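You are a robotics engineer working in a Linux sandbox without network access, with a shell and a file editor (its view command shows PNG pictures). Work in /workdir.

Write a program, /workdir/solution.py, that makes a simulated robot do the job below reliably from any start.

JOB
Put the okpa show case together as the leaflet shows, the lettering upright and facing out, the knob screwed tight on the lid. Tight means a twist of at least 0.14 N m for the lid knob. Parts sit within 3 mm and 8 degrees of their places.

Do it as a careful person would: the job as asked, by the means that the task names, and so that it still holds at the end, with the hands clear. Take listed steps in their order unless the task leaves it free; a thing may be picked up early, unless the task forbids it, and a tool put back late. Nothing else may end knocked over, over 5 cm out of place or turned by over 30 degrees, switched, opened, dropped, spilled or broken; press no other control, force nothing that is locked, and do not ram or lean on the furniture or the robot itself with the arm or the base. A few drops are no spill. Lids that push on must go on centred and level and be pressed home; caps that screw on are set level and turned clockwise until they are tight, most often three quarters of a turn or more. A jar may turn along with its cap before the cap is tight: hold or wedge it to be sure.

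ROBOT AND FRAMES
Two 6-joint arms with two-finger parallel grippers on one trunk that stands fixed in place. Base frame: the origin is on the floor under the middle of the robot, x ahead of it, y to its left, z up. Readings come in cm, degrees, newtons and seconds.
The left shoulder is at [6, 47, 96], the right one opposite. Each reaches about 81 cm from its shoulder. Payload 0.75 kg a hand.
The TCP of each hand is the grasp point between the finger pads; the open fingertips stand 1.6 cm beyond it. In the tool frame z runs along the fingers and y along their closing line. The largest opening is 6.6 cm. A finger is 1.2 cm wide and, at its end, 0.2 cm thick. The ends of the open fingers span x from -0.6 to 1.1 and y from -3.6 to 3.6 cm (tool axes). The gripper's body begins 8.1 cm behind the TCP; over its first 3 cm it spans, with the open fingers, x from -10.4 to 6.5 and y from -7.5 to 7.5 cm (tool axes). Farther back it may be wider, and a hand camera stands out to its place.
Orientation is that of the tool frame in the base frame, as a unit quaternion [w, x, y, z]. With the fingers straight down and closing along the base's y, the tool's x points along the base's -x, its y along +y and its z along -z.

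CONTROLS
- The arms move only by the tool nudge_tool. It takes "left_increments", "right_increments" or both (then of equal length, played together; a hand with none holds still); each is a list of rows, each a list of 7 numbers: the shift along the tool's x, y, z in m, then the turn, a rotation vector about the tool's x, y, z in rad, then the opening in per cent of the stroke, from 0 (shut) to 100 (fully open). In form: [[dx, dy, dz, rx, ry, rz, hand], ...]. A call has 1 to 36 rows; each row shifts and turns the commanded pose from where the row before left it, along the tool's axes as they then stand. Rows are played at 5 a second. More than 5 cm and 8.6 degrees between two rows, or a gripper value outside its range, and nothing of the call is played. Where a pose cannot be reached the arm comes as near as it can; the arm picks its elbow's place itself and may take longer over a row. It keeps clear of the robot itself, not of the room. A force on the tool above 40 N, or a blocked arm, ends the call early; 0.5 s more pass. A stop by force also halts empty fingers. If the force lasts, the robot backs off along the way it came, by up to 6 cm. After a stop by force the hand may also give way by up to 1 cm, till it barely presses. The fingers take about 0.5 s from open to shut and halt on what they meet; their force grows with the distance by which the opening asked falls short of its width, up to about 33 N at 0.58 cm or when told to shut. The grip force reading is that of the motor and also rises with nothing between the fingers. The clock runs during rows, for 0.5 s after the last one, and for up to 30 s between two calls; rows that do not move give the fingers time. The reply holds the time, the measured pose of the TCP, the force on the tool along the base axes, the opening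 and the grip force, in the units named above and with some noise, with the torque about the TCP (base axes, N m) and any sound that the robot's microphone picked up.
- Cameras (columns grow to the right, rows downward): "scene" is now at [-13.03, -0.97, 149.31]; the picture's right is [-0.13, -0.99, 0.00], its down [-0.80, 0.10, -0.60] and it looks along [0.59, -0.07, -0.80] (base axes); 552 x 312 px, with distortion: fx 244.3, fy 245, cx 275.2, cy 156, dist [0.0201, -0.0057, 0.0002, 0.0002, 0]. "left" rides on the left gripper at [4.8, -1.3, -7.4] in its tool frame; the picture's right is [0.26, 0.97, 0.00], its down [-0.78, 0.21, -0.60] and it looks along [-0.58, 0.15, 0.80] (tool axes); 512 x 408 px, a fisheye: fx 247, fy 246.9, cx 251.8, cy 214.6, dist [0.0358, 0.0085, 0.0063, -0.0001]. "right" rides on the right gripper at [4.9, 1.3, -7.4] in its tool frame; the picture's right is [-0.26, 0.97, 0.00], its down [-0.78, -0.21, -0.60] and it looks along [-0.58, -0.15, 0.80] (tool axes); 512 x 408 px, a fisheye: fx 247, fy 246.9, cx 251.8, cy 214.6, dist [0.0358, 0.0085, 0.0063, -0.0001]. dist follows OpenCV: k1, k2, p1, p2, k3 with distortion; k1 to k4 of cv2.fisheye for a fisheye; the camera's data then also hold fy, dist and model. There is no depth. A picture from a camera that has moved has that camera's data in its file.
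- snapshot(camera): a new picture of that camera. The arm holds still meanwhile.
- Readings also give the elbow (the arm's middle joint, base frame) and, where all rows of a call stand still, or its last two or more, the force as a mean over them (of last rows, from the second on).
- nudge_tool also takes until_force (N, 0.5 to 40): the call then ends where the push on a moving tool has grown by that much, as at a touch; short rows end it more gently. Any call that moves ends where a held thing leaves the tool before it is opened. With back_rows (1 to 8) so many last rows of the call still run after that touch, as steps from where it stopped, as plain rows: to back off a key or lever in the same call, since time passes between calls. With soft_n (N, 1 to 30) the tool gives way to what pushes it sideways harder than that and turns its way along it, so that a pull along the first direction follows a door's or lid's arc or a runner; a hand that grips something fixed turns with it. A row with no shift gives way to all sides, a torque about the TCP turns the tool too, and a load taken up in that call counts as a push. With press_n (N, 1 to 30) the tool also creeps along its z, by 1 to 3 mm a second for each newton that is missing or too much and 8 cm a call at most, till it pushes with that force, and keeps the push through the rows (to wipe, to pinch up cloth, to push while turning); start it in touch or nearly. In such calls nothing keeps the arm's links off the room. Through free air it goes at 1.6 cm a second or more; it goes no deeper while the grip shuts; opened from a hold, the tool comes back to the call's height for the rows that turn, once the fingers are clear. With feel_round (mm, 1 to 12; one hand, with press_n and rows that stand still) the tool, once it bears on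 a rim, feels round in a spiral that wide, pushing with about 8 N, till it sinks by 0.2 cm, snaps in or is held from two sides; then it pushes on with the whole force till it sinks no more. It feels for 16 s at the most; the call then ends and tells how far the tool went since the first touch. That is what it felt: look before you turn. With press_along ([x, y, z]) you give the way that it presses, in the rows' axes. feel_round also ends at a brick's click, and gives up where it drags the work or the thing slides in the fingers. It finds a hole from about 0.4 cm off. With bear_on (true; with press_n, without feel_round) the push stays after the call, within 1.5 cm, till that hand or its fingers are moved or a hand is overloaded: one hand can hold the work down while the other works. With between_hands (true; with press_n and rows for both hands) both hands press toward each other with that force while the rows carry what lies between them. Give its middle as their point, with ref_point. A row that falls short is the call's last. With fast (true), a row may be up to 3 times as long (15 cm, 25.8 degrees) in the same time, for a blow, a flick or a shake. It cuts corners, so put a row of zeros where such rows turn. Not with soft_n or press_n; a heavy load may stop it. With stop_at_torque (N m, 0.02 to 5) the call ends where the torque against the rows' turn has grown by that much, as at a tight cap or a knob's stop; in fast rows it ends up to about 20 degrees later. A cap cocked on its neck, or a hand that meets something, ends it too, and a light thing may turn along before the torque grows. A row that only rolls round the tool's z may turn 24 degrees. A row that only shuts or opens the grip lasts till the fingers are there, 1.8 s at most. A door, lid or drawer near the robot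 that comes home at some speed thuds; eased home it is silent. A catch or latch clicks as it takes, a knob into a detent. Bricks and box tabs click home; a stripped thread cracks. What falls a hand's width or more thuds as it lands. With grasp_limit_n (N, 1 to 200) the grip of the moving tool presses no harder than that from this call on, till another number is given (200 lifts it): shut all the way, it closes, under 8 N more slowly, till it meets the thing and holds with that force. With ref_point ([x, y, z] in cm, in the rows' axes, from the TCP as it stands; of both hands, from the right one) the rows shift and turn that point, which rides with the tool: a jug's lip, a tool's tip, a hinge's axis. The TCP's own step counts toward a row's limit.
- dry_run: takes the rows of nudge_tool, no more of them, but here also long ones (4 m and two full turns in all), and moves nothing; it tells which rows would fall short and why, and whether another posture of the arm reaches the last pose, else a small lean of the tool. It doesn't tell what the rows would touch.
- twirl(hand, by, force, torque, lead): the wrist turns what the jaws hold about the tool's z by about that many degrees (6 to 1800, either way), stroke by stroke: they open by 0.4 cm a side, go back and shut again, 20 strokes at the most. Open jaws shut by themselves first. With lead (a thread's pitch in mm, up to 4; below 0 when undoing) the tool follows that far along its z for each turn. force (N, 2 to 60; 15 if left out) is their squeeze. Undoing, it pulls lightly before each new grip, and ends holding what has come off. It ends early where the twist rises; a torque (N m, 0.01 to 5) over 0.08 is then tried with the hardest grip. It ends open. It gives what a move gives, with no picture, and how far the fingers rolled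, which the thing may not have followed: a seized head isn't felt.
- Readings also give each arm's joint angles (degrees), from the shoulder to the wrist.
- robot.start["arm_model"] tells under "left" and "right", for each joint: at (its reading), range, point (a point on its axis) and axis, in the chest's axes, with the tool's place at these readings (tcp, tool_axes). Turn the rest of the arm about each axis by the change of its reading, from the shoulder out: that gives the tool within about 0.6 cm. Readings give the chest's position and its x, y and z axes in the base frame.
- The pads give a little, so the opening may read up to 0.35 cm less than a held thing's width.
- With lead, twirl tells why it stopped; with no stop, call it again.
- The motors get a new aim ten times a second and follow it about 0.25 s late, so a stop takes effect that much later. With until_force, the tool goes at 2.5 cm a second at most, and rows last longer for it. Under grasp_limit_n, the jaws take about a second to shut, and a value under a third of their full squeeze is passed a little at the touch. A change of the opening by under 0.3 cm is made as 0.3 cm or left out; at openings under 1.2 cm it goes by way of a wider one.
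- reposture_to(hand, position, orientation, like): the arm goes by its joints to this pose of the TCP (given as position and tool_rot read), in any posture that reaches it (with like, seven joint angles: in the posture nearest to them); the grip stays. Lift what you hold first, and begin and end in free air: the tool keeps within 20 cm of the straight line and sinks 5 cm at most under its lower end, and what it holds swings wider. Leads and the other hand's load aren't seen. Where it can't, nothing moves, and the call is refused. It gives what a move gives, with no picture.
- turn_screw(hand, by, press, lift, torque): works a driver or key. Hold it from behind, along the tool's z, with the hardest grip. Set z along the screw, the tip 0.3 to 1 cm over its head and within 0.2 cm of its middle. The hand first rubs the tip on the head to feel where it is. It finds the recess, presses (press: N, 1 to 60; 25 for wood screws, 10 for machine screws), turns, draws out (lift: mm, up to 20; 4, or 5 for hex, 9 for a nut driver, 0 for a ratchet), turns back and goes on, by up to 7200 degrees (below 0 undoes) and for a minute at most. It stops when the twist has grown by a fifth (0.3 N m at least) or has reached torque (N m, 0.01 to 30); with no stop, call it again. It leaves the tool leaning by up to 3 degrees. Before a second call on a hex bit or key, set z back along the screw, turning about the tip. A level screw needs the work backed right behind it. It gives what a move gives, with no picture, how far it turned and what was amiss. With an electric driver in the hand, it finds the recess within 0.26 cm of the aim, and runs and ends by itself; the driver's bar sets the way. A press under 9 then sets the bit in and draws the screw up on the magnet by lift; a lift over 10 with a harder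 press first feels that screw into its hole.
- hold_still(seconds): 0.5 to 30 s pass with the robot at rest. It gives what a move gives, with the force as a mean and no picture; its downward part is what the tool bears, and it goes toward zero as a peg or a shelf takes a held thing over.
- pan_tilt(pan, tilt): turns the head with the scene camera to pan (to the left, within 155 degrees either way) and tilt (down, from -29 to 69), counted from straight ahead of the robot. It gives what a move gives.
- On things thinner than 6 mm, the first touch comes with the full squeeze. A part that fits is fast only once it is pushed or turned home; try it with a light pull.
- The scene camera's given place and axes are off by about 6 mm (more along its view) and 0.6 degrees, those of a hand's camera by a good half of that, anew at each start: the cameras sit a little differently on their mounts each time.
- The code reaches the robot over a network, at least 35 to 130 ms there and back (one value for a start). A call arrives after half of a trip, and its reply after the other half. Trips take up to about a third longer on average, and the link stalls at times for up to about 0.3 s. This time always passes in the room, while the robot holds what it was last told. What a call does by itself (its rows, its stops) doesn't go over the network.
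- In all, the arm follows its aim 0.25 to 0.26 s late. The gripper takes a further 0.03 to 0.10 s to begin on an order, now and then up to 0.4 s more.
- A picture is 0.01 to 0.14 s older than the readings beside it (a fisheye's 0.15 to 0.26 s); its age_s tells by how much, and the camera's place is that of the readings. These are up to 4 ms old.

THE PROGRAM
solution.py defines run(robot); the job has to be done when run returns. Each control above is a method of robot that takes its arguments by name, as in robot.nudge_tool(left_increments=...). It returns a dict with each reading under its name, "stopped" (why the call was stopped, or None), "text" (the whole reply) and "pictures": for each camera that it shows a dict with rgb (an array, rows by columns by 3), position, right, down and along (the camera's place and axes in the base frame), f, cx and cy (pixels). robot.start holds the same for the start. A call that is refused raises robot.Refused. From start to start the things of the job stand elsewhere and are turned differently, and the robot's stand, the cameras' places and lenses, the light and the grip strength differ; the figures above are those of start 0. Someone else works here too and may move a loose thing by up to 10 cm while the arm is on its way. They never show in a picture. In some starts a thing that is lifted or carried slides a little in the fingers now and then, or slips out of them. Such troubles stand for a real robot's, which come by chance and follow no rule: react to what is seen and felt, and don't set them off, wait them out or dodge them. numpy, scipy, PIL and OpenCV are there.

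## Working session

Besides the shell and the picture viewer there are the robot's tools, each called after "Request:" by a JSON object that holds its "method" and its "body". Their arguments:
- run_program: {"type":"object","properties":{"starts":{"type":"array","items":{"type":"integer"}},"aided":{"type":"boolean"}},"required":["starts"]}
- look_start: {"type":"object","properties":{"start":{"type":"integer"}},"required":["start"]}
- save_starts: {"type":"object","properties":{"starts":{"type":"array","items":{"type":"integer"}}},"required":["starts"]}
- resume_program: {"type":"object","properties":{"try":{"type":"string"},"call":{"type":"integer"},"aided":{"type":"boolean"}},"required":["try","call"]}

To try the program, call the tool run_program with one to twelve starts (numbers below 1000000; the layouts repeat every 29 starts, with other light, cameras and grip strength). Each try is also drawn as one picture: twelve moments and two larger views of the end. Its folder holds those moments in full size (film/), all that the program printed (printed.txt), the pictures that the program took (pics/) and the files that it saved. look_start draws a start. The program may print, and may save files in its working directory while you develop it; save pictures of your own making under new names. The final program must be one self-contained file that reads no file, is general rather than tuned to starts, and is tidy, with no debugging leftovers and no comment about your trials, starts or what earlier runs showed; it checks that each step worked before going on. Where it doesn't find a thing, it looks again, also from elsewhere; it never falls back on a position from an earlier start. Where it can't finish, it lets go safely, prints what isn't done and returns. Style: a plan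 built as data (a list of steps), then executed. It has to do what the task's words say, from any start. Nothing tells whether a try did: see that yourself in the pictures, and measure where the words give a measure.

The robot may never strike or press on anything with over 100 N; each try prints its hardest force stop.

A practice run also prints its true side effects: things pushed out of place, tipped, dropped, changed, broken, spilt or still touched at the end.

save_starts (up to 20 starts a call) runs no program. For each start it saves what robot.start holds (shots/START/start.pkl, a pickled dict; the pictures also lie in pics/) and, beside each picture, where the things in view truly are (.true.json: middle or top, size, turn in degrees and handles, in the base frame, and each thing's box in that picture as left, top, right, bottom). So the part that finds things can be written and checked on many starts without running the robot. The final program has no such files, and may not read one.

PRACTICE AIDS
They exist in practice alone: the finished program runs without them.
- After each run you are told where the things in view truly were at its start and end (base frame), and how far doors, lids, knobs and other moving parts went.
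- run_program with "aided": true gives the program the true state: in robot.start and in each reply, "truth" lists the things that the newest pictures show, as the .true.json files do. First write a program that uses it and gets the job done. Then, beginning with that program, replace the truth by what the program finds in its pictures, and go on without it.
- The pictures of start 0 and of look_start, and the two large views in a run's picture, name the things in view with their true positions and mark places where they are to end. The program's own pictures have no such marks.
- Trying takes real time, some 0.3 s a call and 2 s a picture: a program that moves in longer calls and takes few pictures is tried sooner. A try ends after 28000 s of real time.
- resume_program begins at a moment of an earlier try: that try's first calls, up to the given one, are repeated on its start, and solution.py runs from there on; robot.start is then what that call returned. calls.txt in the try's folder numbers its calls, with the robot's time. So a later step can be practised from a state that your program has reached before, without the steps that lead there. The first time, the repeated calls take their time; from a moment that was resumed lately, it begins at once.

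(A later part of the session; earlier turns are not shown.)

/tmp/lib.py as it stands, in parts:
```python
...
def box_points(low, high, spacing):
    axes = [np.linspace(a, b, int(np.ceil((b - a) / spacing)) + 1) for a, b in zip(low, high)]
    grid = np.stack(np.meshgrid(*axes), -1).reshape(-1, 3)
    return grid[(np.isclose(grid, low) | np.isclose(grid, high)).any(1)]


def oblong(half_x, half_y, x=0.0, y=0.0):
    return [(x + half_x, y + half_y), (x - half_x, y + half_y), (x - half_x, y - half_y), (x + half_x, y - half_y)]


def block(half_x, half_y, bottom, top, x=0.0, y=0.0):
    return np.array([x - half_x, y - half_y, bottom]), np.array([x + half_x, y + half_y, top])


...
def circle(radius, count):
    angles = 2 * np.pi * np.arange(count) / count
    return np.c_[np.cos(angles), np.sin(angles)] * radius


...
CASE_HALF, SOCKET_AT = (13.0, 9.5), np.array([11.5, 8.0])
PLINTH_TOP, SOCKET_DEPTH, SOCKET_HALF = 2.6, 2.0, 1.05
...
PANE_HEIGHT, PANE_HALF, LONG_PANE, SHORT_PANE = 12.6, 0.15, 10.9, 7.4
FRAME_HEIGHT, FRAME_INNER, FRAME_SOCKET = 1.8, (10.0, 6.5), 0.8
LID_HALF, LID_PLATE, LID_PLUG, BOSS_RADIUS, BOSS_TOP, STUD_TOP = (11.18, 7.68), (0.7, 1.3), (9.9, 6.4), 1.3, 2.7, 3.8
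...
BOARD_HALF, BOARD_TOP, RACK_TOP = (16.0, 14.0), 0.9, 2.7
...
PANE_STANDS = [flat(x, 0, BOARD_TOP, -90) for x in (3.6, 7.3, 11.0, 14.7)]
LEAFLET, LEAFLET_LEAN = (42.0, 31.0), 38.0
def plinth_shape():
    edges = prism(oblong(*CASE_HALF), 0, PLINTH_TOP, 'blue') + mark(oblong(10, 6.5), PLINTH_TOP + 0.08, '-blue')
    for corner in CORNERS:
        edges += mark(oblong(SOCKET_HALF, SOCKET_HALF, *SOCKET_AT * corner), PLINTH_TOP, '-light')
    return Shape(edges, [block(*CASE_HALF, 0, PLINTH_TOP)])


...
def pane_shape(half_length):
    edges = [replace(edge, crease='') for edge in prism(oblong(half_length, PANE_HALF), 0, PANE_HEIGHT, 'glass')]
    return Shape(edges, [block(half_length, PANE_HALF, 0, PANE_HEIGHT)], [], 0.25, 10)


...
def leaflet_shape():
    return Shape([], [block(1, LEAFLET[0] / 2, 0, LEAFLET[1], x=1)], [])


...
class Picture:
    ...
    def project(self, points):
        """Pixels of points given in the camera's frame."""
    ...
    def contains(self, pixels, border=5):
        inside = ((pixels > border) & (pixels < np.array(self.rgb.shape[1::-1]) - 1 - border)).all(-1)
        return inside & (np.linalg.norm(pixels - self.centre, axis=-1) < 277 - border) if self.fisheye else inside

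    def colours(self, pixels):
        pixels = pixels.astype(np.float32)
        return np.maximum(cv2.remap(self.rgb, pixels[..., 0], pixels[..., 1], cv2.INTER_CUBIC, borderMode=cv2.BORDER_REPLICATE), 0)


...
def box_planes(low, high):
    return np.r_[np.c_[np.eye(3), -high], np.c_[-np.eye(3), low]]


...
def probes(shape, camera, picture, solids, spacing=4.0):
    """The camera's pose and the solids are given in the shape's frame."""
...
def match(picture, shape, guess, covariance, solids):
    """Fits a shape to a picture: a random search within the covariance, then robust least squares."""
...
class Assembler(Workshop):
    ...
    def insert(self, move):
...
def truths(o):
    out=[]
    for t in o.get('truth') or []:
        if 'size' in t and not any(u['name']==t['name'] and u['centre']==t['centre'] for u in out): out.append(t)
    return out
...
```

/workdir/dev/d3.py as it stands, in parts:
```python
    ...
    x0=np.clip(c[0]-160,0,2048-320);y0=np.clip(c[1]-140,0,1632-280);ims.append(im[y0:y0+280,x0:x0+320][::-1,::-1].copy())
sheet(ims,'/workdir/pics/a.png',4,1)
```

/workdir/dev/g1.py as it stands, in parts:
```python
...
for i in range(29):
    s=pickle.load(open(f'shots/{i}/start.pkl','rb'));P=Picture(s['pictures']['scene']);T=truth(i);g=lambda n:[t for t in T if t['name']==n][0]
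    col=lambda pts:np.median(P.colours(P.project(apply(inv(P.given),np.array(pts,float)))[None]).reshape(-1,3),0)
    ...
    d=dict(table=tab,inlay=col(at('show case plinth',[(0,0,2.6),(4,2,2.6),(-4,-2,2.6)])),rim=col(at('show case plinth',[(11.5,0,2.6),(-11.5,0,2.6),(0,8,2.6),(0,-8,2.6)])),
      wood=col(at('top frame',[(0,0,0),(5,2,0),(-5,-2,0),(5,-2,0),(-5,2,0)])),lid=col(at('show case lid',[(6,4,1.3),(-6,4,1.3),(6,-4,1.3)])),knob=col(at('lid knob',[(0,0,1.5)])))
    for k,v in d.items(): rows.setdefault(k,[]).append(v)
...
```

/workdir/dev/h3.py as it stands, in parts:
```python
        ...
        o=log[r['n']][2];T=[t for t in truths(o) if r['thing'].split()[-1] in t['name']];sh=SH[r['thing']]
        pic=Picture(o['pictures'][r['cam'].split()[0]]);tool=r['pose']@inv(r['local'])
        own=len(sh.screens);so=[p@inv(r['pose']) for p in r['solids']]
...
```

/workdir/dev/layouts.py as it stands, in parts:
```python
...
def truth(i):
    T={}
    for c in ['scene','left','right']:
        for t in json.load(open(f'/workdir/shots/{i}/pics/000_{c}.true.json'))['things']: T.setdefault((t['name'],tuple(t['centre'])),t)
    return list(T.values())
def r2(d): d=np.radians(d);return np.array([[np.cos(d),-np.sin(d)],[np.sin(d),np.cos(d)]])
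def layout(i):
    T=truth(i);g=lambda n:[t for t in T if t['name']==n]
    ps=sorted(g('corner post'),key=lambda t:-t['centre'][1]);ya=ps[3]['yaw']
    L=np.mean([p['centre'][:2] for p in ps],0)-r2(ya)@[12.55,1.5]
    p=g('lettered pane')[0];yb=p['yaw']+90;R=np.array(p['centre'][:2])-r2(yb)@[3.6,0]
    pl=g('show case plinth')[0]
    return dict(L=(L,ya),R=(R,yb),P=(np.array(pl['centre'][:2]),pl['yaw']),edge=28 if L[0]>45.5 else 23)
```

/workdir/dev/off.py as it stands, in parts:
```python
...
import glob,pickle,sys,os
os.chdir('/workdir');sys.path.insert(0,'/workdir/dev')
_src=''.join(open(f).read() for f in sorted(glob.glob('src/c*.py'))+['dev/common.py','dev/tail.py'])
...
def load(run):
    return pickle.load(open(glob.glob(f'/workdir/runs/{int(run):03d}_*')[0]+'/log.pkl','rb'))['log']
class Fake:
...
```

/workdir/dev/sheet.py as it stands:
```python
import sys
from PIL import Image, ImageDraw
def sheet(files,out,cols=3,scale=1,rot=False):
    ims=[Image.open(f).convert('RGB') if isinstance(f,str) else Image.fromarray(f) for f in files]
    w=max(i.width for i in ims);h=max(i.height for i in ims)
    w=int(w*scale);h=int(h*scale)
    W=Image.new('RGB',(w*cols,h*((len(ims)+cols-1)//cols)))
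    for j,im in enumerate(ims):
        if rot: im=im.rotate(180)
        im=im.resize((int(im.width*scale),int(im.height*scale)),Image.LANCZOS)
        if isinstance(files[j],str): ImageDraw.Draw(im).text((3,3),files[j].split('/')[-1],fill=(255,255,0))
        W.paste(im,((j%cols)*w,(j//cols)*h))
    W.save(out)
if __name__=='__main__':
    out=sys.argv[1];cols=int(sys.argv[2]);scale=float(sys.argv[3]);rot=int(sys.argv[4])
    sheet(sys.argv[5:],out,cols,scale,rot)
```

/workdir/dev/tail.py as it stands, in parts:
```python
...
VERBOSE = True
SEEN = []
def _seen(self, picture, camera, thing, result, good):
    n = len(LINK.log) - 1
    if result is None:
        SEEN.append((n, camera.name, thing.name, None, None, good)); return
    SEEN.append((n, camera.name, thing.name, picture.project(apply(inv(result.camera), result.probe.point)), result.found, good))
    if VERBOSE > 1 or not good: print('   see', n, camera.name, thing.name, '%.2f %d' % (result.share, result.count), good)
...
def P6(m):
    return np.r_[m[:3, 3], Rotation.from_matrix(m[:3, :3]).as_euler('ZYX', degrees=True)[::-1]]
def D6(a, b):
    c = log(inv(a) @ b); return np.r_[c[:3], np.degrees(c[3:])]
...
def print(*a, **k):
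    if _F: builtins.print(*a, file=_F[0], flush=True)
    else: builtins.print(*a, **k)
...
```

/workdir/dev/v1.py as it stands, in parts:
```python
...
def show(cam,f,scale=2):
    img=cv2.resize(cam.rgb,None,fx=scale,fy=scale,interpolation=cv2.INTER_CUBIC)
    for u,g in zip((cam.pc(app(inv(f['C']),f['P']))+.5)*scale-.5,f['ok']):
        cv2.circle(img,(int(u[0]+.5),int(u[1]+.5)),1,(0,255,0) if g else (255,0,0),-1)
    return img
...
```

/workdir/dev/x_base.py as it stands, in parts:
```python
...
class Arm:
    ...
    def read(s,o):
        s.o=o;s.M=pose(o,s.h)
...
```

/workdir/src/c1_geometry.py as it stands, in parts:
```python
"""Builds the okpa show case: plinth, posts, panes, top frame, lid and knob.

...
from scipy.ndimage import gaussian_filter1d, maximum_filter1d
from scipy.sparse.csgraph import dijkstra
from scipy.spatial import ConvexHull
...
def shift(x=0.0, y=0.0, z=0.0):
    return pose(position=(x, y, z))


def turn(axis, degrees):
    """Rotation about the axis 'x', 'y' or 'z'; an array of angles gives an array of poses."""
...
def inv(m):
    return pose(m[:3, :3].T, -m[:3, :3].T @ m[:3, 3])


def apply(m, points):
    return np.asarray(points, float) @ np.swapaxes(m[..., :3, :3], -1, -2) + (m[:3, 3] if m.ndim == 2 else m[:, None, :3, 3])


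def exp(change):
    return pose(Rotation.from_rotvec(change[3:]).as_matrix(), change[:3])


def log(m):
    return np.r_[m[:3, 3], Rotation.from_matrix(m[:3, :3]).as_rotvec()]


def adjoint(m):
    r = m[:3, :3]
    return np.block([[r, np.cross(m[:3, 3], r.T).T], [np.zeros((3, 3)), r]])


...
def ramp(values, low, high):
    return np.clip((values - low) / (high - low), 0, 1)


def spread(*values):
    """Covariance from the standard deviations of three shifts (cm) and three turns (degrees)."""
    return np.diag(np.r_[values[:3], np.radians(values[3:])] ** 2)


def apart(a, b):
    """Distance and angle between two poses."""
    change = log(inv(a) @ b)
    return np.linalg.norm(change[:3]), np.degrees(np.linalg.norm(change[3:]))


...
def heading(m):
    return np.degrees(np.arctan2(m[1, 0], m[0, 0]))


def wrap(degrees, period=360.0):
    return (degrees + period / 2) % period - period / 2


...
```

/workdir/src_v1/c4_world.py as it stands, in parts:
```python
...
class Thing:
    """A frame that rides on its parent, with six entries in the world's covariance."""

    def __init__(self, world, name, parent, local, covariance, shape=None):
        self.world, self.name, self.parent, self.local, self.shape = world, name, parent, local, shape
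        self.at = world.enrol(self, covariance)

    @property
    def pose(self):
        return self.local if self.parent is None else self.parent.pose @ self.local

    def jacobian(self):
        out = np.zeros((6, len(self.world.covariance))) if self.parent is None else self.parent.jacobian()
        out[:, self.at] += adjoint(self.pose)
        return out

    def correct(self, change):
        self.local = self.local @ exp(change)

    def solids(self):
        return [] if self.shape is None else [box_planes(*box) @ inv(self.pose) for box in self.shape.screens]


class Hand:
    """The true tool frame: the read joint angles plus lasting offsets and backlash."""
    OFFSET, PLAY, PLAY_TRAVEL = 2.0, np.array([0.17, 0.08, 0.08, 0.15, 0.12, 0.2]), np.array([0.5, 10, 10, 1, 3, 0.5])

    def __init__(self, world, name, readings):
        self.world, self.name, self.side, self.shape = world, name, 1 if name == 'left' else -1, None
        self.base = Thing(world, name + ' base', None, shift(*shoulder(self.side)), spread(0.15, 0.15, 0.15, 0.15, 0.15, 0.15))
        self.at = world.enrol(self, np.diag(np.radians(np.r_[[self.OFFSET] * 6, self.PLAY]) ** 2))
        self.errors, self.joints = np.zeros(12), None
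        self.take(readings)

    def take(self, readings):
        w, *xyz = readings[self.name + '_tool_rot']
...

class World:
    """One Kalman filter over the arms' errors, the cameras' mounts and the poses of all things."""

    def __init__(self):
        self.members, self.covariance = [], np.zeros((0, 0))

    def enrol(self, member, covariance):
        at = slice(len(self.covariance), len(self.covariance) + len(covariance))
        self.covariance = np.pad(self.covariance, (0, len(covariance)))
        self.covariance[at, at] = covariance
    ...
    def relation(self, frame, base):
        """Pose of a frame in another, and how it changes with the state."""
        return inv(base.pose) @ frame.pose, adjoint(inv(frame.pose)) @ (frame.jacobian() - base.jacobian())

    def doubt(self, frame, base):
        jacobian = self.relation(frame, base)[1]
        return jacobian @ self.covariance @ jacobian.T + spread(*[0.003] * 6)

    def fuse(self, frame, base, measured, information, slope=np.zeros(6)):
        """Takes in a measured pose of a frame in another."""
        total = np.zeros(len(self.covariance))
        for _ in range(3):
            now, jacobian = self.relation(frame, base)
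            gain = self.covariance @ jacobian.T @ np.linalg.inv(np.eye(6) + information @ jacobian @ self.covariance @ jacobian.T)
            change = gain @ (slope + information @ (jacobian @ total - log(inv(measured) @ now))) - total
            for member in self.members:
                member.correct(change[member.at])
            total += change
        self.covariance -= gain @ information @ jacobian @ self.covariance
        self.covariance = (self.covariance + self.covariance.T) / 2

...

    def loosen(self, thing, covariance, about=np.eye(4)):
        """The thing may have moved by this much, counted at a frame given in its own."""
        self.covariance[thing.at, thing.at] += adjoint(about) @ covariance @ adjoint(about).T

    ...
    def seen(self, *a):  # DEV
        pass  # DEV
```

```bash
cd /workdir && python3 - <<'E'
def sub(f,a,b,n=1):
    s=open(f).read();assert s.count(a)>=1,(f,a);open(f,'w').write(s.replace(a,b) if n==0 else s.replace(a,b,n))
f='src/c4_world.py'
sub(f,'''    """A frame that rides on its parent, with six entries in the world's covariance."""
''','''    """A frame that rides on its parent, with six entries in the world's covariance."""
    stray = spread(0.3, 0.3, 0, 0, 0, 1)
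''')
sub(f,'''np.array([0.5, 10, 10, 1, 3, 0.5])
''','''np.array([0.5, 10, 10, 1, 3, 0.5])
    stray = np.diag(np.radians(np.r_[np.zeros(6), 2.5 * PLAY]) ** 2)
''')
s=open(f).read()
a=s.index('    def doubt(');b=s.index('    def fuse(')
s=s[:a]+'''    def doubt(self, frame, base, slack=0.0):
        jacobian = self.relation(frame, base)[1]
        return jacobian @ (self.covariance + slack) @ jacobian.T + spread(*[0.003] * 6)

    def slack(self, *members):
        """A covariance for what these members may have strayed unnoticed."""
        out = np.zeros_like(self.covariance)
        for member in filter(None, members):
            out[member.at, member.at] = member.stray
        return out

'''+s[b:]
a=s.index('    def loosen(')
s=s[:a]+'''    def loosen(self, thing, covariance):
        self.covariance[thing.at, thing.at] += covariance

    def measure(self, picture, camera, thing, local, slack=0.0):
        """Matches the thing's edges in a picture, supposing it to be near this place on its parent."""
        at = thing.parent.pose @ local
        solids = [planes @ at for member in self.members if member is not thing for planes in member.solids()]
        solids += [box_planes(*box) for box in thing.shape.screens]
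        return match(picture, thing.shape, inv(at) @ camera.pose, self.doubt(camera, thing, slack), solids)

    def observe(self, picture, camera, thing, guesses=()):
        """Refines the estimate with the thing's edges; where they fit badly, it looks wider and at these other places."""
        best = self.measure(picture, camera, thing, thing.local)
        if best is not None and best.share < CONVINCING:
            slack, bar, jump = self.slack(thing, camera.parent), best.evidence, None
            for local, penalty in [(thing.local, 3)] + [(guess, 6) for guess in guesses]:
                other = self.measure(picture, camera, thing, local, slack)
                if other is not None and other.good and other.evidence - penalty > bar:
                    best, bar, jump = other, other.evidence - penalty, local
            if jump is not None:
                self.jumped(camera, thing, jump, best)  # DEV
                thing.local, self.covariance = jump, self.covariance + slack
        if best is not None and best.good:
            self.fuse(camera, thing, best.camera, best.information, best.slope)
        self.seen(picture, camera, thing, best)  # DEV
        return best is not None and best.good

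    def in_view(self, picture, camera, thing):
        """How many points on the thing's edges this picture should show."""
        solids = [planes @ thing.pose for member in self.members for planes in member.solids()]
        probe = probes(thing.shape, inv(thing.pose) @ camera.pose, picture, solids)
        return 0 if probe is None else len(probe.point)
'''
s=s.replace('''class World:
    """One Kalman''','''CONVINCING = 0.88


class World:
    """One Kalman''')
open(f,'w').write(s)
sub('src/c1_geometry.py','''def apart(a, b):''','''def seen_from(frame, covariance):
    """A covariance along the axes of this frame, restated along those of the frame in which it is given."""
    return adjoint(frame) @ covariance @ adjoint(frame).T


def apart(a, b):''')
sub('src/c1_geometry.py','from scipy.sparse','from scipy.optimize import linprog\nfrom scipy.sparse')
E
cat > src/c7_finding.py <<'E'
# ------------------------------------------------------------------------------------------ finding

TABLE_AREA = np.arange(24, 82, 1.5), np.arange(-63, 64, 1.5)


def grid(*axes):
    return np.stack(np.meshgrid(*axes, indexing='ij'), -1).reshape(-1, len(axes))


def filled(half_x, half_y, z, count=5):
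    return grid(np.linspace(-half_x, half_x, count), np.linspace(-half_y, half_y, count), [z])


def ring(half_x, half_y, z, count=6):
    corners = np.c_[oblong(half_x, half_y), np.full(4, z)]
    return np.linspace(corners, np.roll(corners, 1, 0), count, endpoint=False).reshape(-1, 3)


@dataclass
class Pattern:
    """How a thing looks from afar: patches (points, tint, weight), the headings to try and the score that it needs."""
    patches: list
    headings: range
    enough: float
    lying: np.ndarray | None = None


def rim_pattern(height, inside):
    rim = [(ring(*SOCKET_AT + step, height), 'blue', 0.5) for step in (-0.7, 0.7)]
    return Pattern(rim + [(ring(15.2, 11.7, height / 2), 'blue', -0.6), (ring(7.5, 4, height), 'blue', -0.6),
                          (filled(8, 4.5, height), 'white', inside)], range(0, 180, 6), 0.5 + 0.5 * max(inside, 0))


PLINTH_PATTERN, FRAME_PATTERN = rim_pattern(PLINTH_TOP, 0.6), rim_pattern(FRAME_HEIGHT, -0.3)
BOARD_PATTERN = Pattern([(ring(15, 13, BOARD_TOP, 10), 'wood', 0.5), (ring(15, 13, BOARD_TOP, 10), 'any', 0.3), (filled(12, 10, BOARD_TOP), 'any', 0.3),
                         (ring(17.5, 15.5, 0.5, 10), 'wood', -0.7)], range(-30, 31, 5), 0.4)
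LID_PATTERN = Pattern([(ring(10.2, 6.7, LID_PLATE[1]), 'white', 0.6), (ring(6, 4, LID_PLATE[1]), 'white', 0.4),
                       (ring(12.5, 9, 1), 'white', -0.6)], range(0, 180, 6), 0.4)
KNOB_PATTERN = Pattern([(ring(0.7, 0.7, 1.5, 2), 'red', 1), (ring(2.8, 2.8, 1.2, 3), 'red', -1.5)], range(1), 0.5)
LEAFLET_POSE = turn('y', LEAFLET_LEAN) @ shift(z=LEAFLET[1] / 2) @ turn('y', -90)
LEAFLET_PATTERN = Pattern([(apply(LEAFLET_POSE, ring(14.2, 19.7, 0, 10)), 'white', 0.7), (apply(LEAFLET_POSE, filled(11, 17, 0, 7)), 'white', 0.3),
                           (apply(LEAFLET_POSE, ring(17, 22.5, 0, 10)), 'white', -0.6)], range(-30, 31, 5), 0.3)


class Heights:
    """A map of how high the given boxes stand above the table."""
    CELL, CORNER = 0.25, np.array([0.0, -100.0])

    def __init__(self, boxes):
        self.map = np.zeros((480, 800), np.float32)
        tops = [apply(at, grid(*zip(low, high))) for at, (low, high) in boxes]
        for corners in sorted(tops, key=lambda corners: corners[:, 2].max()):
            cells = np.rint((corners[:, :2] - self.CORNER) / self.CELL).astype(np.int32)
            cv2.fillConvexPoly(self.map, cv2.convexHull(cells[:, ::-1].copy()), float(corners[:, 2].max()))

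    def under(self, points):
        cells = np.clip(np.rint((points[..., :2] - self.CORNER) / self.CELL).astype(int), 0, np.array(self.map.shape) - 1)
        return self.map[cells[..., 0], cells[..., 1]]

    def rest(self, place, points):
        """The pose in which a body, given by points, comes to rest when it is let down level at this place."""
        points = apply(place, points)
        middle = points.mean(0)
        levers = np.c_[np.ones(len(points)), (points - middle)[:, :2]]
        slopes = [(-0.5, 0.5) if extent > 4 else (0, 0) for extent in np.ptp(points[:, :2], axis=0)]
        rise, slope_x, slope_y = linprog([1, 0, 0], -levers, points[:, 2] - self.under(points), bounds=[(None, None), *slopes]).x
        return shift(*middle + rise * Z) @ exp(np.r_[0, 0, 0, np.arctan(slope_y), -np.arctan(slope_x), 0]) @ shift(*-middle) @ place


class Survey:
    """A picture as maps of how blue, wooden, red and white it is beside the table; the camera's pose is in the table's frame."""

    def __init__(self, picture, camera):
        self.picture, self.back = picture, inv(camera)
        pixels = self.pixels(grid(*TABLE_AREA, [0]))
        table = np.median(picture.colours(pixels[None, picture.contains(pixels)])[0], 0)
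        red, green, blue = np.moveaxis((picture.rgb + 3) / (table + 3), -1, 0)
        total = red + green + blue
        coolness, redness = (blue - red) / total, ramp((red - green) / total, 0.15, 0.25)
        self.maps = {'blue': ramp(coolness, 0.08, 0.16), 'red': redness,
                     'wood': ramp(-coolness, 0.07, 0.13) * ramp(coolness, -0.33, -0.27) * (1 - redness),
                     'white': ramp(np.log(total / 3), 0.04, 0.2) * ramp(np.abs(coolness), 0.13, 0.07)}
        self.maps['any'] = np.max([self.maps[tint] for tint in ('blue', 'wood', 'white')], 0)

    def pixels(self, points):
        return self.picture.project(apply(self.back, points))

    def mask(self, boxes):
        """1 in the picture, but 0 over these boxes."""
        out = np.ones(self.picture.rgb.shape[:2], np.float32)
        for at, (low, high) in boxes:
            outline = self.pixels(apply(at, box_points(low - 0.5, high + 0.5, 6)))
            cv2.fillConvexPoly(out, cv2.convexHull(np.rint(outline).astype(np.int32)), 0)
        return out

    def search(self, pattern, xs, ys, heights, ignore=()):
        """The best place for a pattern over this area, and its score; what lies over the ignored boxes does not count."""
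        mask = self.mask(ignore)
        maps = {tint: (self.maps[tint] * mask).astype(np.float32) for _, tint, _ in pattern.patches}

        def rate(options):
            places = turn('z', options[:, 2])
            places[:, :2, 3] = options[:, :2]
            places[:, 2, 3] = np.percentile(heights.under(apply(places, pattern.patches[0][0])), 65, axis=1)
            scores = 0
            for points, tint, weight in pattern.patches:
                pixels = self.pixels(apply(places, points)).astype(np.float32)
                scores += weight * cv2.remap(maps[tint], pixels[..., 0], pixels[..., 1], cv2.INTER_LINEAR).mean(1)
            return options[scores.argmax()], places[scores.argmax()], scores.max()

        best = max((rate(grid(xs, ys, [yaw])) for yaw in pattern.headings), key=lambda result: result[2])
        for step in (0.5, 0.2):
            steps = step * np.arange(-3, 4)
            best = rate(best[0] + grid(steps, steps, 3 * steps * (len(pattern.headings) > 1)))
        return best[1:]
E
python3 - <<'E'
s=open('/workdir/dev/tail.py').read()
a=s.index('def _seen');b=s.index('def P6')
s=s[:a]+'''def _seen(self, picture, camera, thing, result):
    n = len(LINK.log) - 1
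    if result is None:
        SEEN.append((n, camera.name, thing.name, None, None, False)); return
    SEEN.append((n, camera.name, thing.name, picture.project(apply(inv(result.camera), result.probe.point)), result.found, result.good))
    if VERBOSE > 1 or not result.good: print('   see', n, camera.name[0], thing.name, '%.2f %d' % (result.share, result.found.sum()), result.good)
def _jumped(self, camera, thing, jump, best):
    print('   wide', len(LINK.log) - 1, camera.name[0], thing.name, 'same' if jump is thing.local else 'JUMP', '%.2f' % best.share, D6(thing.pose, camera.pose @ inv(best.camera)))
World.seen, World.jumped = _seen, _jumped
'''+s[b:]
open('/workdir/dev/tail.py','w').write(s)
E
cat > dev/h4.py <<'E'
import sys,glob,pickle,numpy as np,time;sys.path.insert(0,'/workdir/dev')
from off import *
from layouts import truth
np.set_printoptions(precision=1,suppress=True,linewidth=220)
def cases():
    for i in range(29): yield 's%d'%i,pickle.load(open(f'shots/{i}/start.pkl','rb'))['pictures']['scene'],truth(i)
    for d in sorted(glob.glob('runs/01[12]_*')):
        o=pickle.load(open(d+'/log.pkl','rb'))['log'][3][2];yield d[5:],o['pictures']['scene'],truths(o)
for k,(name,data,T) in enumerate(cases()):
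    if k%2!=int(sys.argv[1]): continue
    t0=time.time();P=Picture(data);S=Survey(P,shift(z=-74)@P.given);g=lambda n:[t for t in T if t['name']==n]
    ps=g('corner post');ya=sorted(ps,key=lambda t:t['centre'][1])[0]['yaw'];L=np.mean([p['centre'][:2] for p in ps],0)-r2(ya)@[12.55,1.5]
    p=g('lettered pane')[0];yb=p['yaw']+90;R=np.array(p['centre'][:2])-r2(yb)@[3.6,0]
    xs,ys=TABLE_AREA;H=Heights([]);out=name
    def rep(n,r,t):
        global out
        out+=' | %s %.2f'%(n,r[1])
        if t is not None:
            e=np.r_[r[0][:2,3]-t[:2],wrap(heading(r[0])-t[2],180) if n!='kn' else 0];out+=' %.1f,%.0f%s'%(np.linalg.norm(e[:2]),e[2],' BAD' if np.linalg.norm(e[:2])>2.5 or abs(e[2])>7 else '')
    tt=lambda n:np.r_[g(n)[0]['centre'][:2],g(n)[0]['yaw']] if g(n) else None
    bl=S.search(BOARD_PATTERN,xs,ys[ys>0],H);rep('bl',bl,np.r_[L,ya]);br=S.search(BOARD_PATTERN,xs,ys[ys<0],H);rep('br',br,np.r_[R,yb])
    H=Heights([(b[0],block(*BOARD_HALF,0,BOARD_TOP)) for b in(bl,br)])
    pl=S.search(PLINTH_PATTERN,xs,ys,H);rep('pl',pl,tt('show case plinth'));pb=[(pl[0],b) for b in plinth_shape().boxes]
    fr=S.search(FRAME_PATTERN,xs,ys,H,pb);rep('fr',fr,tt('top frame'))
    lf=S.search(LEAFLET_PATTERN,xs,ys,Heights([]),pb);lb=[(lf[0]@turn('y',LEAFLET_LEAN),b) for b in leaflet_shape().boxes]
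    t=[t for t in T if 'leaflet' in t['name']];rep('lf',(lf[0]@LEAFLET_POSE,lf[1]),None);out+=str(P6(lf[0])[[0,1,5]])
    li=S.search(LID_PATTERN,xs,ys,H,pb+lb);rep('li',li,tt('show case lid'))
    kn=S.search(KNOB_PATTERN,np.arange(24,82,.75),np.arange(-63,64,.75),H,lb+[(br[0]@PANE_STANDS[0],b) for b in pane_shape(LONG_PANE).boxes]);rep('kn',kn,tt('lid knob'))
    print(out,'%.0fs'%(time.time()-t0),flush=True)
E
export OMP_NUM_THREADS=1; python3 dev/h4.py 0 > /tmp/a0 2>&1 & sleep 1;python3 dev/h4.py 1 > /tmp/a1 2>&1; wait; cat /tmp/a0 /tmp/a1
```

```text
s0 | bl 0.83 0.5,1 | br 0.89 0.2,-3 | pl 1.60 1.4,-1 | fr 1.00 0.5,-0 | lf 0.64[74.3  1.8 -8. ] | li 1.00 1.3,-2 | kn 0.94 1.5,0 6s
s2 | bl 0.80 1.7,2 | br 0.84 2.0,2 | pl 1.60 1.3,1 | fr 1.00 1.4,2 | lf 0.67[74.9  8.2  4.4] | li 0.94 2.0,1 | kn 1.00 1.3,0 4s
s4 | bl 0.83 1.6,1 | br 0.80 1.0,-2 | pl 1.60 0.5,0 | fr 1.00 1.6,1 | lf 0.66[69.9 21.3 -7.4] | li 0.84 0.5,3 | kn 0.99 0.6,0 4s
s6 | bl 0.62 1.1,0 | br 0.73 0.5,1 | pl 1.56 0.6,0 | fr 1.00 0.7,1 | lf 0.53[ 77.7  -2.  -29.4] | li 0.92 1.6,0 | kn 1.00 1.1,0 4s
s8 | bl 0.79 0.6,-2 | br 0.70 8.0,-0 BAD | pl 1.60 0.6,0 | fr 1.00 0.6,-1 | lf 0.64[71.7  5.8  0.6] | li 0.98 1.2,1 | kn 0.99 1.0,0 4s
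s10 | bl 0.71 0.3,1 | br 0.85 0.5,-0 | pl 1.60 0.9,-0 | fr 1.00 0.5,-1 | lf 0.42[66.1  4.5 -7.9] | li 0.96 0.6,2 | kn 0.87 2.4,0 4s
s12 | bl 0.86 0.4,-1 | br 0.86 1.0,-1 | pl 1.60 0.8,-1 | fr 1.00 0.6,-2 | lf 0.65[67.7 -1.7  2.1] | li 0.96 1.1,1 | kn 0.99 2.3,0 5s
s14 | bl 0.77 0.7,2 | br 0.72 0.2,-2 | pl 1.60 0.8,2 | fr 1.00 0.6,1 | lf 0.58[72.7 10.3 11.2] | li 0.93 1.4,4 | kn 0.97 1.0,0 4s
s16 | bl 0.74 0.9,0 | br 0.85 1.7,-1 | pl 1.60 0.9,-1 | fr 1.00 0.9,1 | lf 0.64[67.2 17.  -6.5] | li 0.92 1.6,0 | kn 0.99 0.8,0 4s
s18 | bl 0.82 1.8,0 | br 0.65 3.4,-1 BAD | pl 1.60 2.1,-2 | fr 1.00 1.7,-0 | lf 0.68[ 68.7 -14.5   3. ] | li 1.00 2.6,0 BAD | kn 0.99 1.0,0 4s
s20 | bl 0.77 1.1,-0 | br 0.82 2.0,-2 | pl 1.60 1.6,0 | fr 1.00 1.6,-1 | lf 0.64[71.5 10.  -4.5] | li 0.93 1.7,-1 | kn 1.00 2.4,0 4s
s22 | bl 0.77 1.8,-0 | br 0.79 1.6,1 | pl 1.60 1.1,-0 | fr 1.00 1.5,-0 | lf 0.64[ 25.7 -63.7  -5. ] | li 0.65 42.0,74 BAD | kn 0.94 0.8,0 4s
s24 | bl 0.82 2.0,-1 | br 0.89 1.7,-2 | pl 1.60 1.6,1 | fr 1.00 1.9,-2 | lf 0.44[ 80.1 -21.6  34.2] | li 0.96 0.9,-2 | kn 0.99 1.8,0 4s
s26 | bl 0.71 0.5,1 | br 0.68 9.1,-4 BAD | pl 1.58 1.2,-1 | fr 1.00 0.9,1 | lf 0.63[73.  15.8 -7.4] | li 1.00 0.9,-0 | kn 1.00 1.8,0 4s
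s28 | bl 0.73 1.4,0 | br 0.70 0.1,2 | pl 1.60 0.1,1 | fr 1.00 1.2,-0 | lf 0.55[ 68.5 -10.    3.5] | li 0.66 14.2,-15 BAD | kn 1.00 0.3,0 5s
011_start12 | bl 0.85 0.2,-1 | br 0.86 1.0,-1 | pl 1.60 0.8,-1 | fr 1.00 0.6,-2 | lf 0.65[67.7 -1.7  2.1] | li 0.95 1.3,0 | kn 0.99 2.3,0 4s
011_start2 | bl 0.80 1.7,1 | br 0.85 2.0,1 | pl 1.60 1.5,1 | fr 1.00 1.8,1 | lf 0.71[63.   3.8  4.1] | li 1.00 1.2,1 | kn 0.99 1.1,0 4s
012_start11 | bl 0.73 1.4,0 | br 0.80 1.2,0 | pl 1.59 0.4,-0 | fr 1.00 1.4,0 | lf 0.69[68.3  5.5 -2.6] | li 0.98 0.7,-0 | kn 1.00 0.6,0 4s
012_start15 | bl 0.70 0.5,2 | br 0.83 0.5,-1 | pl 1.60 1.4,1 | fr 1.00 0.5,1 | lf 0.64[66.8 -4.5  7.6] | li 1.00 1.0,1 | kn 1.00 1.4,0 4s
012_start4 | bl 0.83 1.8,1 | br 0.83 1.2,-2 | pl 1.60 0.5,0 | fr 1.00 1.5,1 | lf 0.66[69.9 21.3 -7.4] | li 0.99 0.7,-1 | kn 1.00 0.6,0 4s
012_start6 | bl 0.71 1.1,0 | br 0.75 0.2,-1 | pl 1.59 0.7,-0 | fr 1.00 0.5,2 | lf 0.64[ 73.  -5. -12.] | li 0.77 1.0,0 | kn 1.00 0.7,0 4s
012_start9 | bl 0.78 1.9,-1 | br 0.80 0.6,0 | pl 1.59 0.9,0 | fr 1.00 1.7,-0 | lf 0.68[78.2 21.  -1.8] | li 1.00 0.5,0 | kn 0.99 1.5,0 4s
s1 | bl 0.77 1.0,0 | br 0.85 0.5,-0 | pl 1.60 0.8,0 | fr 1.00 0.7,-2 | lf 0.54[80.3 64.9 21.5] | li 1.00 0.5,0 | kn 1.00 0.4,0 6s
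s3 | bl 0.60 55.9,13 BAD | br 0.82 1.2,-2 | pl 1.54 0.3,-1 | fr 1.00 0.6,-0 | lf 0.50[80.3 51.3  2. ] | li 0.99 0.7,-1 | kn 0.91 1.8,0 4s
s5 | bl 0.69 2.0,0 | br 0.71 1.8,-2 | pl 1.59 1.5,1 | fr 1.00 1.8,1 | lf 0.56[ 75.3   0.  -32.4] | li 0.94 1.6,0 | kn 1.00 1.3,0 5s
s7 | bl 0.73 2.0,0 | br 0.76 0.1,5 | pl 1.59 0.9,0 | fr 1.00 1.6,1 | lf 0.68[72.3 -0.2 -4.4] | li 0.96 0.4,-2 | kn 1.00 1.3,0 4s
s9 | bl 0.77 1.9,1 | br 0.77 2.5,2 | pl 1.58 0.7,0 | fr 1.00 1.6,-2 | lf 0.60[ 79.5  20.8 -10. ] | li 0.94 0.1,-1 | kn 1.00 1.6,0 4s
s11 | bl 0.69 1.4,0 | br 0.78 1.2,1 | pl 1.59 0.4,-0 | fr 1.00 1.1,-1 | lf 0.69[68.3  5.5 -2.6] | li 0.95 0.5,2 | kn 1.00 0.8,0 4s
s13 | bl 0.75 0.4,1 | br 0.82 0.8,0 | pl 1.52 1.6,1 | fr 1.00 0.2,0 | lf 0.41[ 82.6 -10.8  28.2] | li 0.80 1.8,4 | kn 0.99 1.6,0 4s
s15 | bl 0.68 0.8,-0 | br 0.85 0.3,-2 | pl 1.60 1.4,0 | fr 1.00 0.4,1 | lf 0.64[66.8 -4.5  7.6] | li 1.00 1.4,0 | kn 0.99 1.9,0 4s
s17 | bl 0.67 0.8,2 | br 0.77 8.9,1 BAD | pl 1.59 1.0,-0 | fr 1.00 0.9,-0 | lf 0.56[74.5 -0.3 19.4] | li 1.00 1.3,0 | kn 0.98 1.8,0 4s
s19 | bl 0.78 1.0,-0 | br 0.85 0.4,0 | pl 1.60 1.6,1 | fr 1.00 0.7,0 | lf 0.56[76.3  3.2 -9.4] | li 0.98 2.0,0 | kn 0.99 1.6,0 4s
s21 | bl 0.72 0.9,-0 | br 0.70 1.0,1 | pl 1.58 0.6,1 | fr 1.00 0.4,-2 | lf 0.49[ 28.3 -58.3  -2.6] | li 0.67 51.8,-78 BAD | kn 1.00 0.4,0 5s
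s23 | bl 0.72 2.1,-0 | br 0.76 1.7,2 | pl 1.60 1.4,0 | fr 1.00 1.5,1 | lf 0.59[ 67.3 -10.   -2.6] | li 0.91 2.3,0 | kn 1.00 1.4,0 4s
s25 | bl 0.81 1.4,1 | br 0.81 1.5,1 | pl 1.59 1.2,0 | fr 1.00 1.3,0 | lf 0.64[77.8  9.5 -8.5] | li 0.82 1.1,2 | kn 1.00 1.1,0 4s
s27 | bl 0.81 1.4,-1 | br 0.84 0.9,0 | pl 1.60 0.4,-1 | fr 1.00 1.0,-0 | lf 0.59[ 72.  -10.5  11.5] | li 0.98 0.4,-0 | kn 1.00 1.2,0 5s
011_start1 | bl 0.80 1.0,0 | br 0.88 0.4,-0 | pl 1.59 0.8,1 | fr 1.00 0.8,-2 | lf 0.65[69.3 -1.5 17.1] | li 0.99 0.5,1 | kn 1.00 0.4,0 4s
011_start13 | bl 0.81 0.4,1 | br 0.89 0.8,0 | pl 1.59 1.5,1 | fr 1.00 0.4,1 | lf 0.64[67.8 12.   1.1] | li 0.93 1.7,1 | kn 1.00 1.5,0 4s
012_start10 | bl 0.73 0.1,0 | br 0.86 0.5,-0 | pl 1.60 0.8,-1 | fr 1.00 0.5,-1 | lf 0.66[65.7  5.7 -5.6] | li 0.98 0.2,0 | kn 0.87 1.8,0 4s
012_start14 | bl 0.84 0.7,1 | br 0.79 0.3,-0 | pl 1.60 0.8,2 | fr 1.00 0.7,-1 | lf 0.62[70.5 11.  -4.5] | li 0.95 1.5,1 | kn 0.97 1.0,0 4s
012_start3 | bl 0.62 1.4,-1 | br 0.80 1.2,-2 | pl 1.59 0.1,-2 | fr 1.00 0.3,1 | lf 0.66[ 69.5 -15.5  -0.6] | li 1.00 0.6,2 | kn 0.94 1.3,0 4s
012_start5 | bl 0.79 2.0,1 | br 0.76 1.4,-0 | pl 1.59 1.5,1 | fr 1.00 1.7,0 | lf 0.65[72.3 -5.5 -8.5] | li 0.83 1.4,-4 | kn 1.00 1.0,0 4s
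012_start7 | bl 0.72 2.2,1 | br 0.70 0.3,1 | pl 1.59 0.9,0 | fr 1.00 1.6,1 | lf 0.68[72.3 -0.2 -4.4] | li 0.71 0.5,1 | kn 1.00 1.3,0 4s
```

```bash
cd /workdir && export OMP_NUM_THREADS=1 && cat > dev/h5.py <<'E'
import sys,glob,pickle,numpy as np,time;sys.path.insert(0,'/workdir/dev')
from off import *
np.set_printoptions(precision=1,suppress=True,linewidth=220)
ims=[]
for d in sys.argv[1:]:
    log=pickle.load(open(f'runs/{d}/log.pkl','rb'))['log'];o=log[3][2]
    print(d,[t for t in o['truth'] if 'leaf' in t['name']][:1])
    P=Picture(o['pictures']['scene']);S=Survey(P,shift(z=-74)@P.given);lf=S.search(LEAFLET_PATTERN,*TABLE_AREA,Heights([]));print(P6(lf[0]),lf[1])
    im=np.hstack([P.rgb[:200,130:430],np.repeat(S.maps['white'][:200,130:430,None]*255,3,2)]).astype(np.uint8);im=cv2.resize(im,None,fx=1.6,fy=1.6)
    for u in S.pixels(apply(lf[0]@LEAFLET_POSE,ring(15.5,21,0,12))): cv2.circle(im,tuple(((u-[130,0])*1.6).astype(int).tolist()),1,(255,0,0),-1)
    ims.append(im)
sheet(ims,'/workdir/pics/a.png',2,1)
E
python3 dev/h5.py 011_start2 012_start9 012_start7 012_start6 012_start5 012_start10
```

```text
011_start2 []
[63.   3.8  0.   0.   0.   4.1] 0.70663726
012_start9 []
[78.2 21.   0.   0.   0.  -1.8] 0.6825758
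012_start7 []
[72.3 -0.2  0.   0.   0.  -4.4] 0.6775353
012_start6 []
[ 73.  -5.   0.   0.   0. -12.] 0.6357688
012_start5 []
[72.3 -5.5  0.   0.   0.  -8.5] 0.64579785
012_start10 []
[65.7  5.7  0.   0.   0.  -5.6] 0.6631032
```

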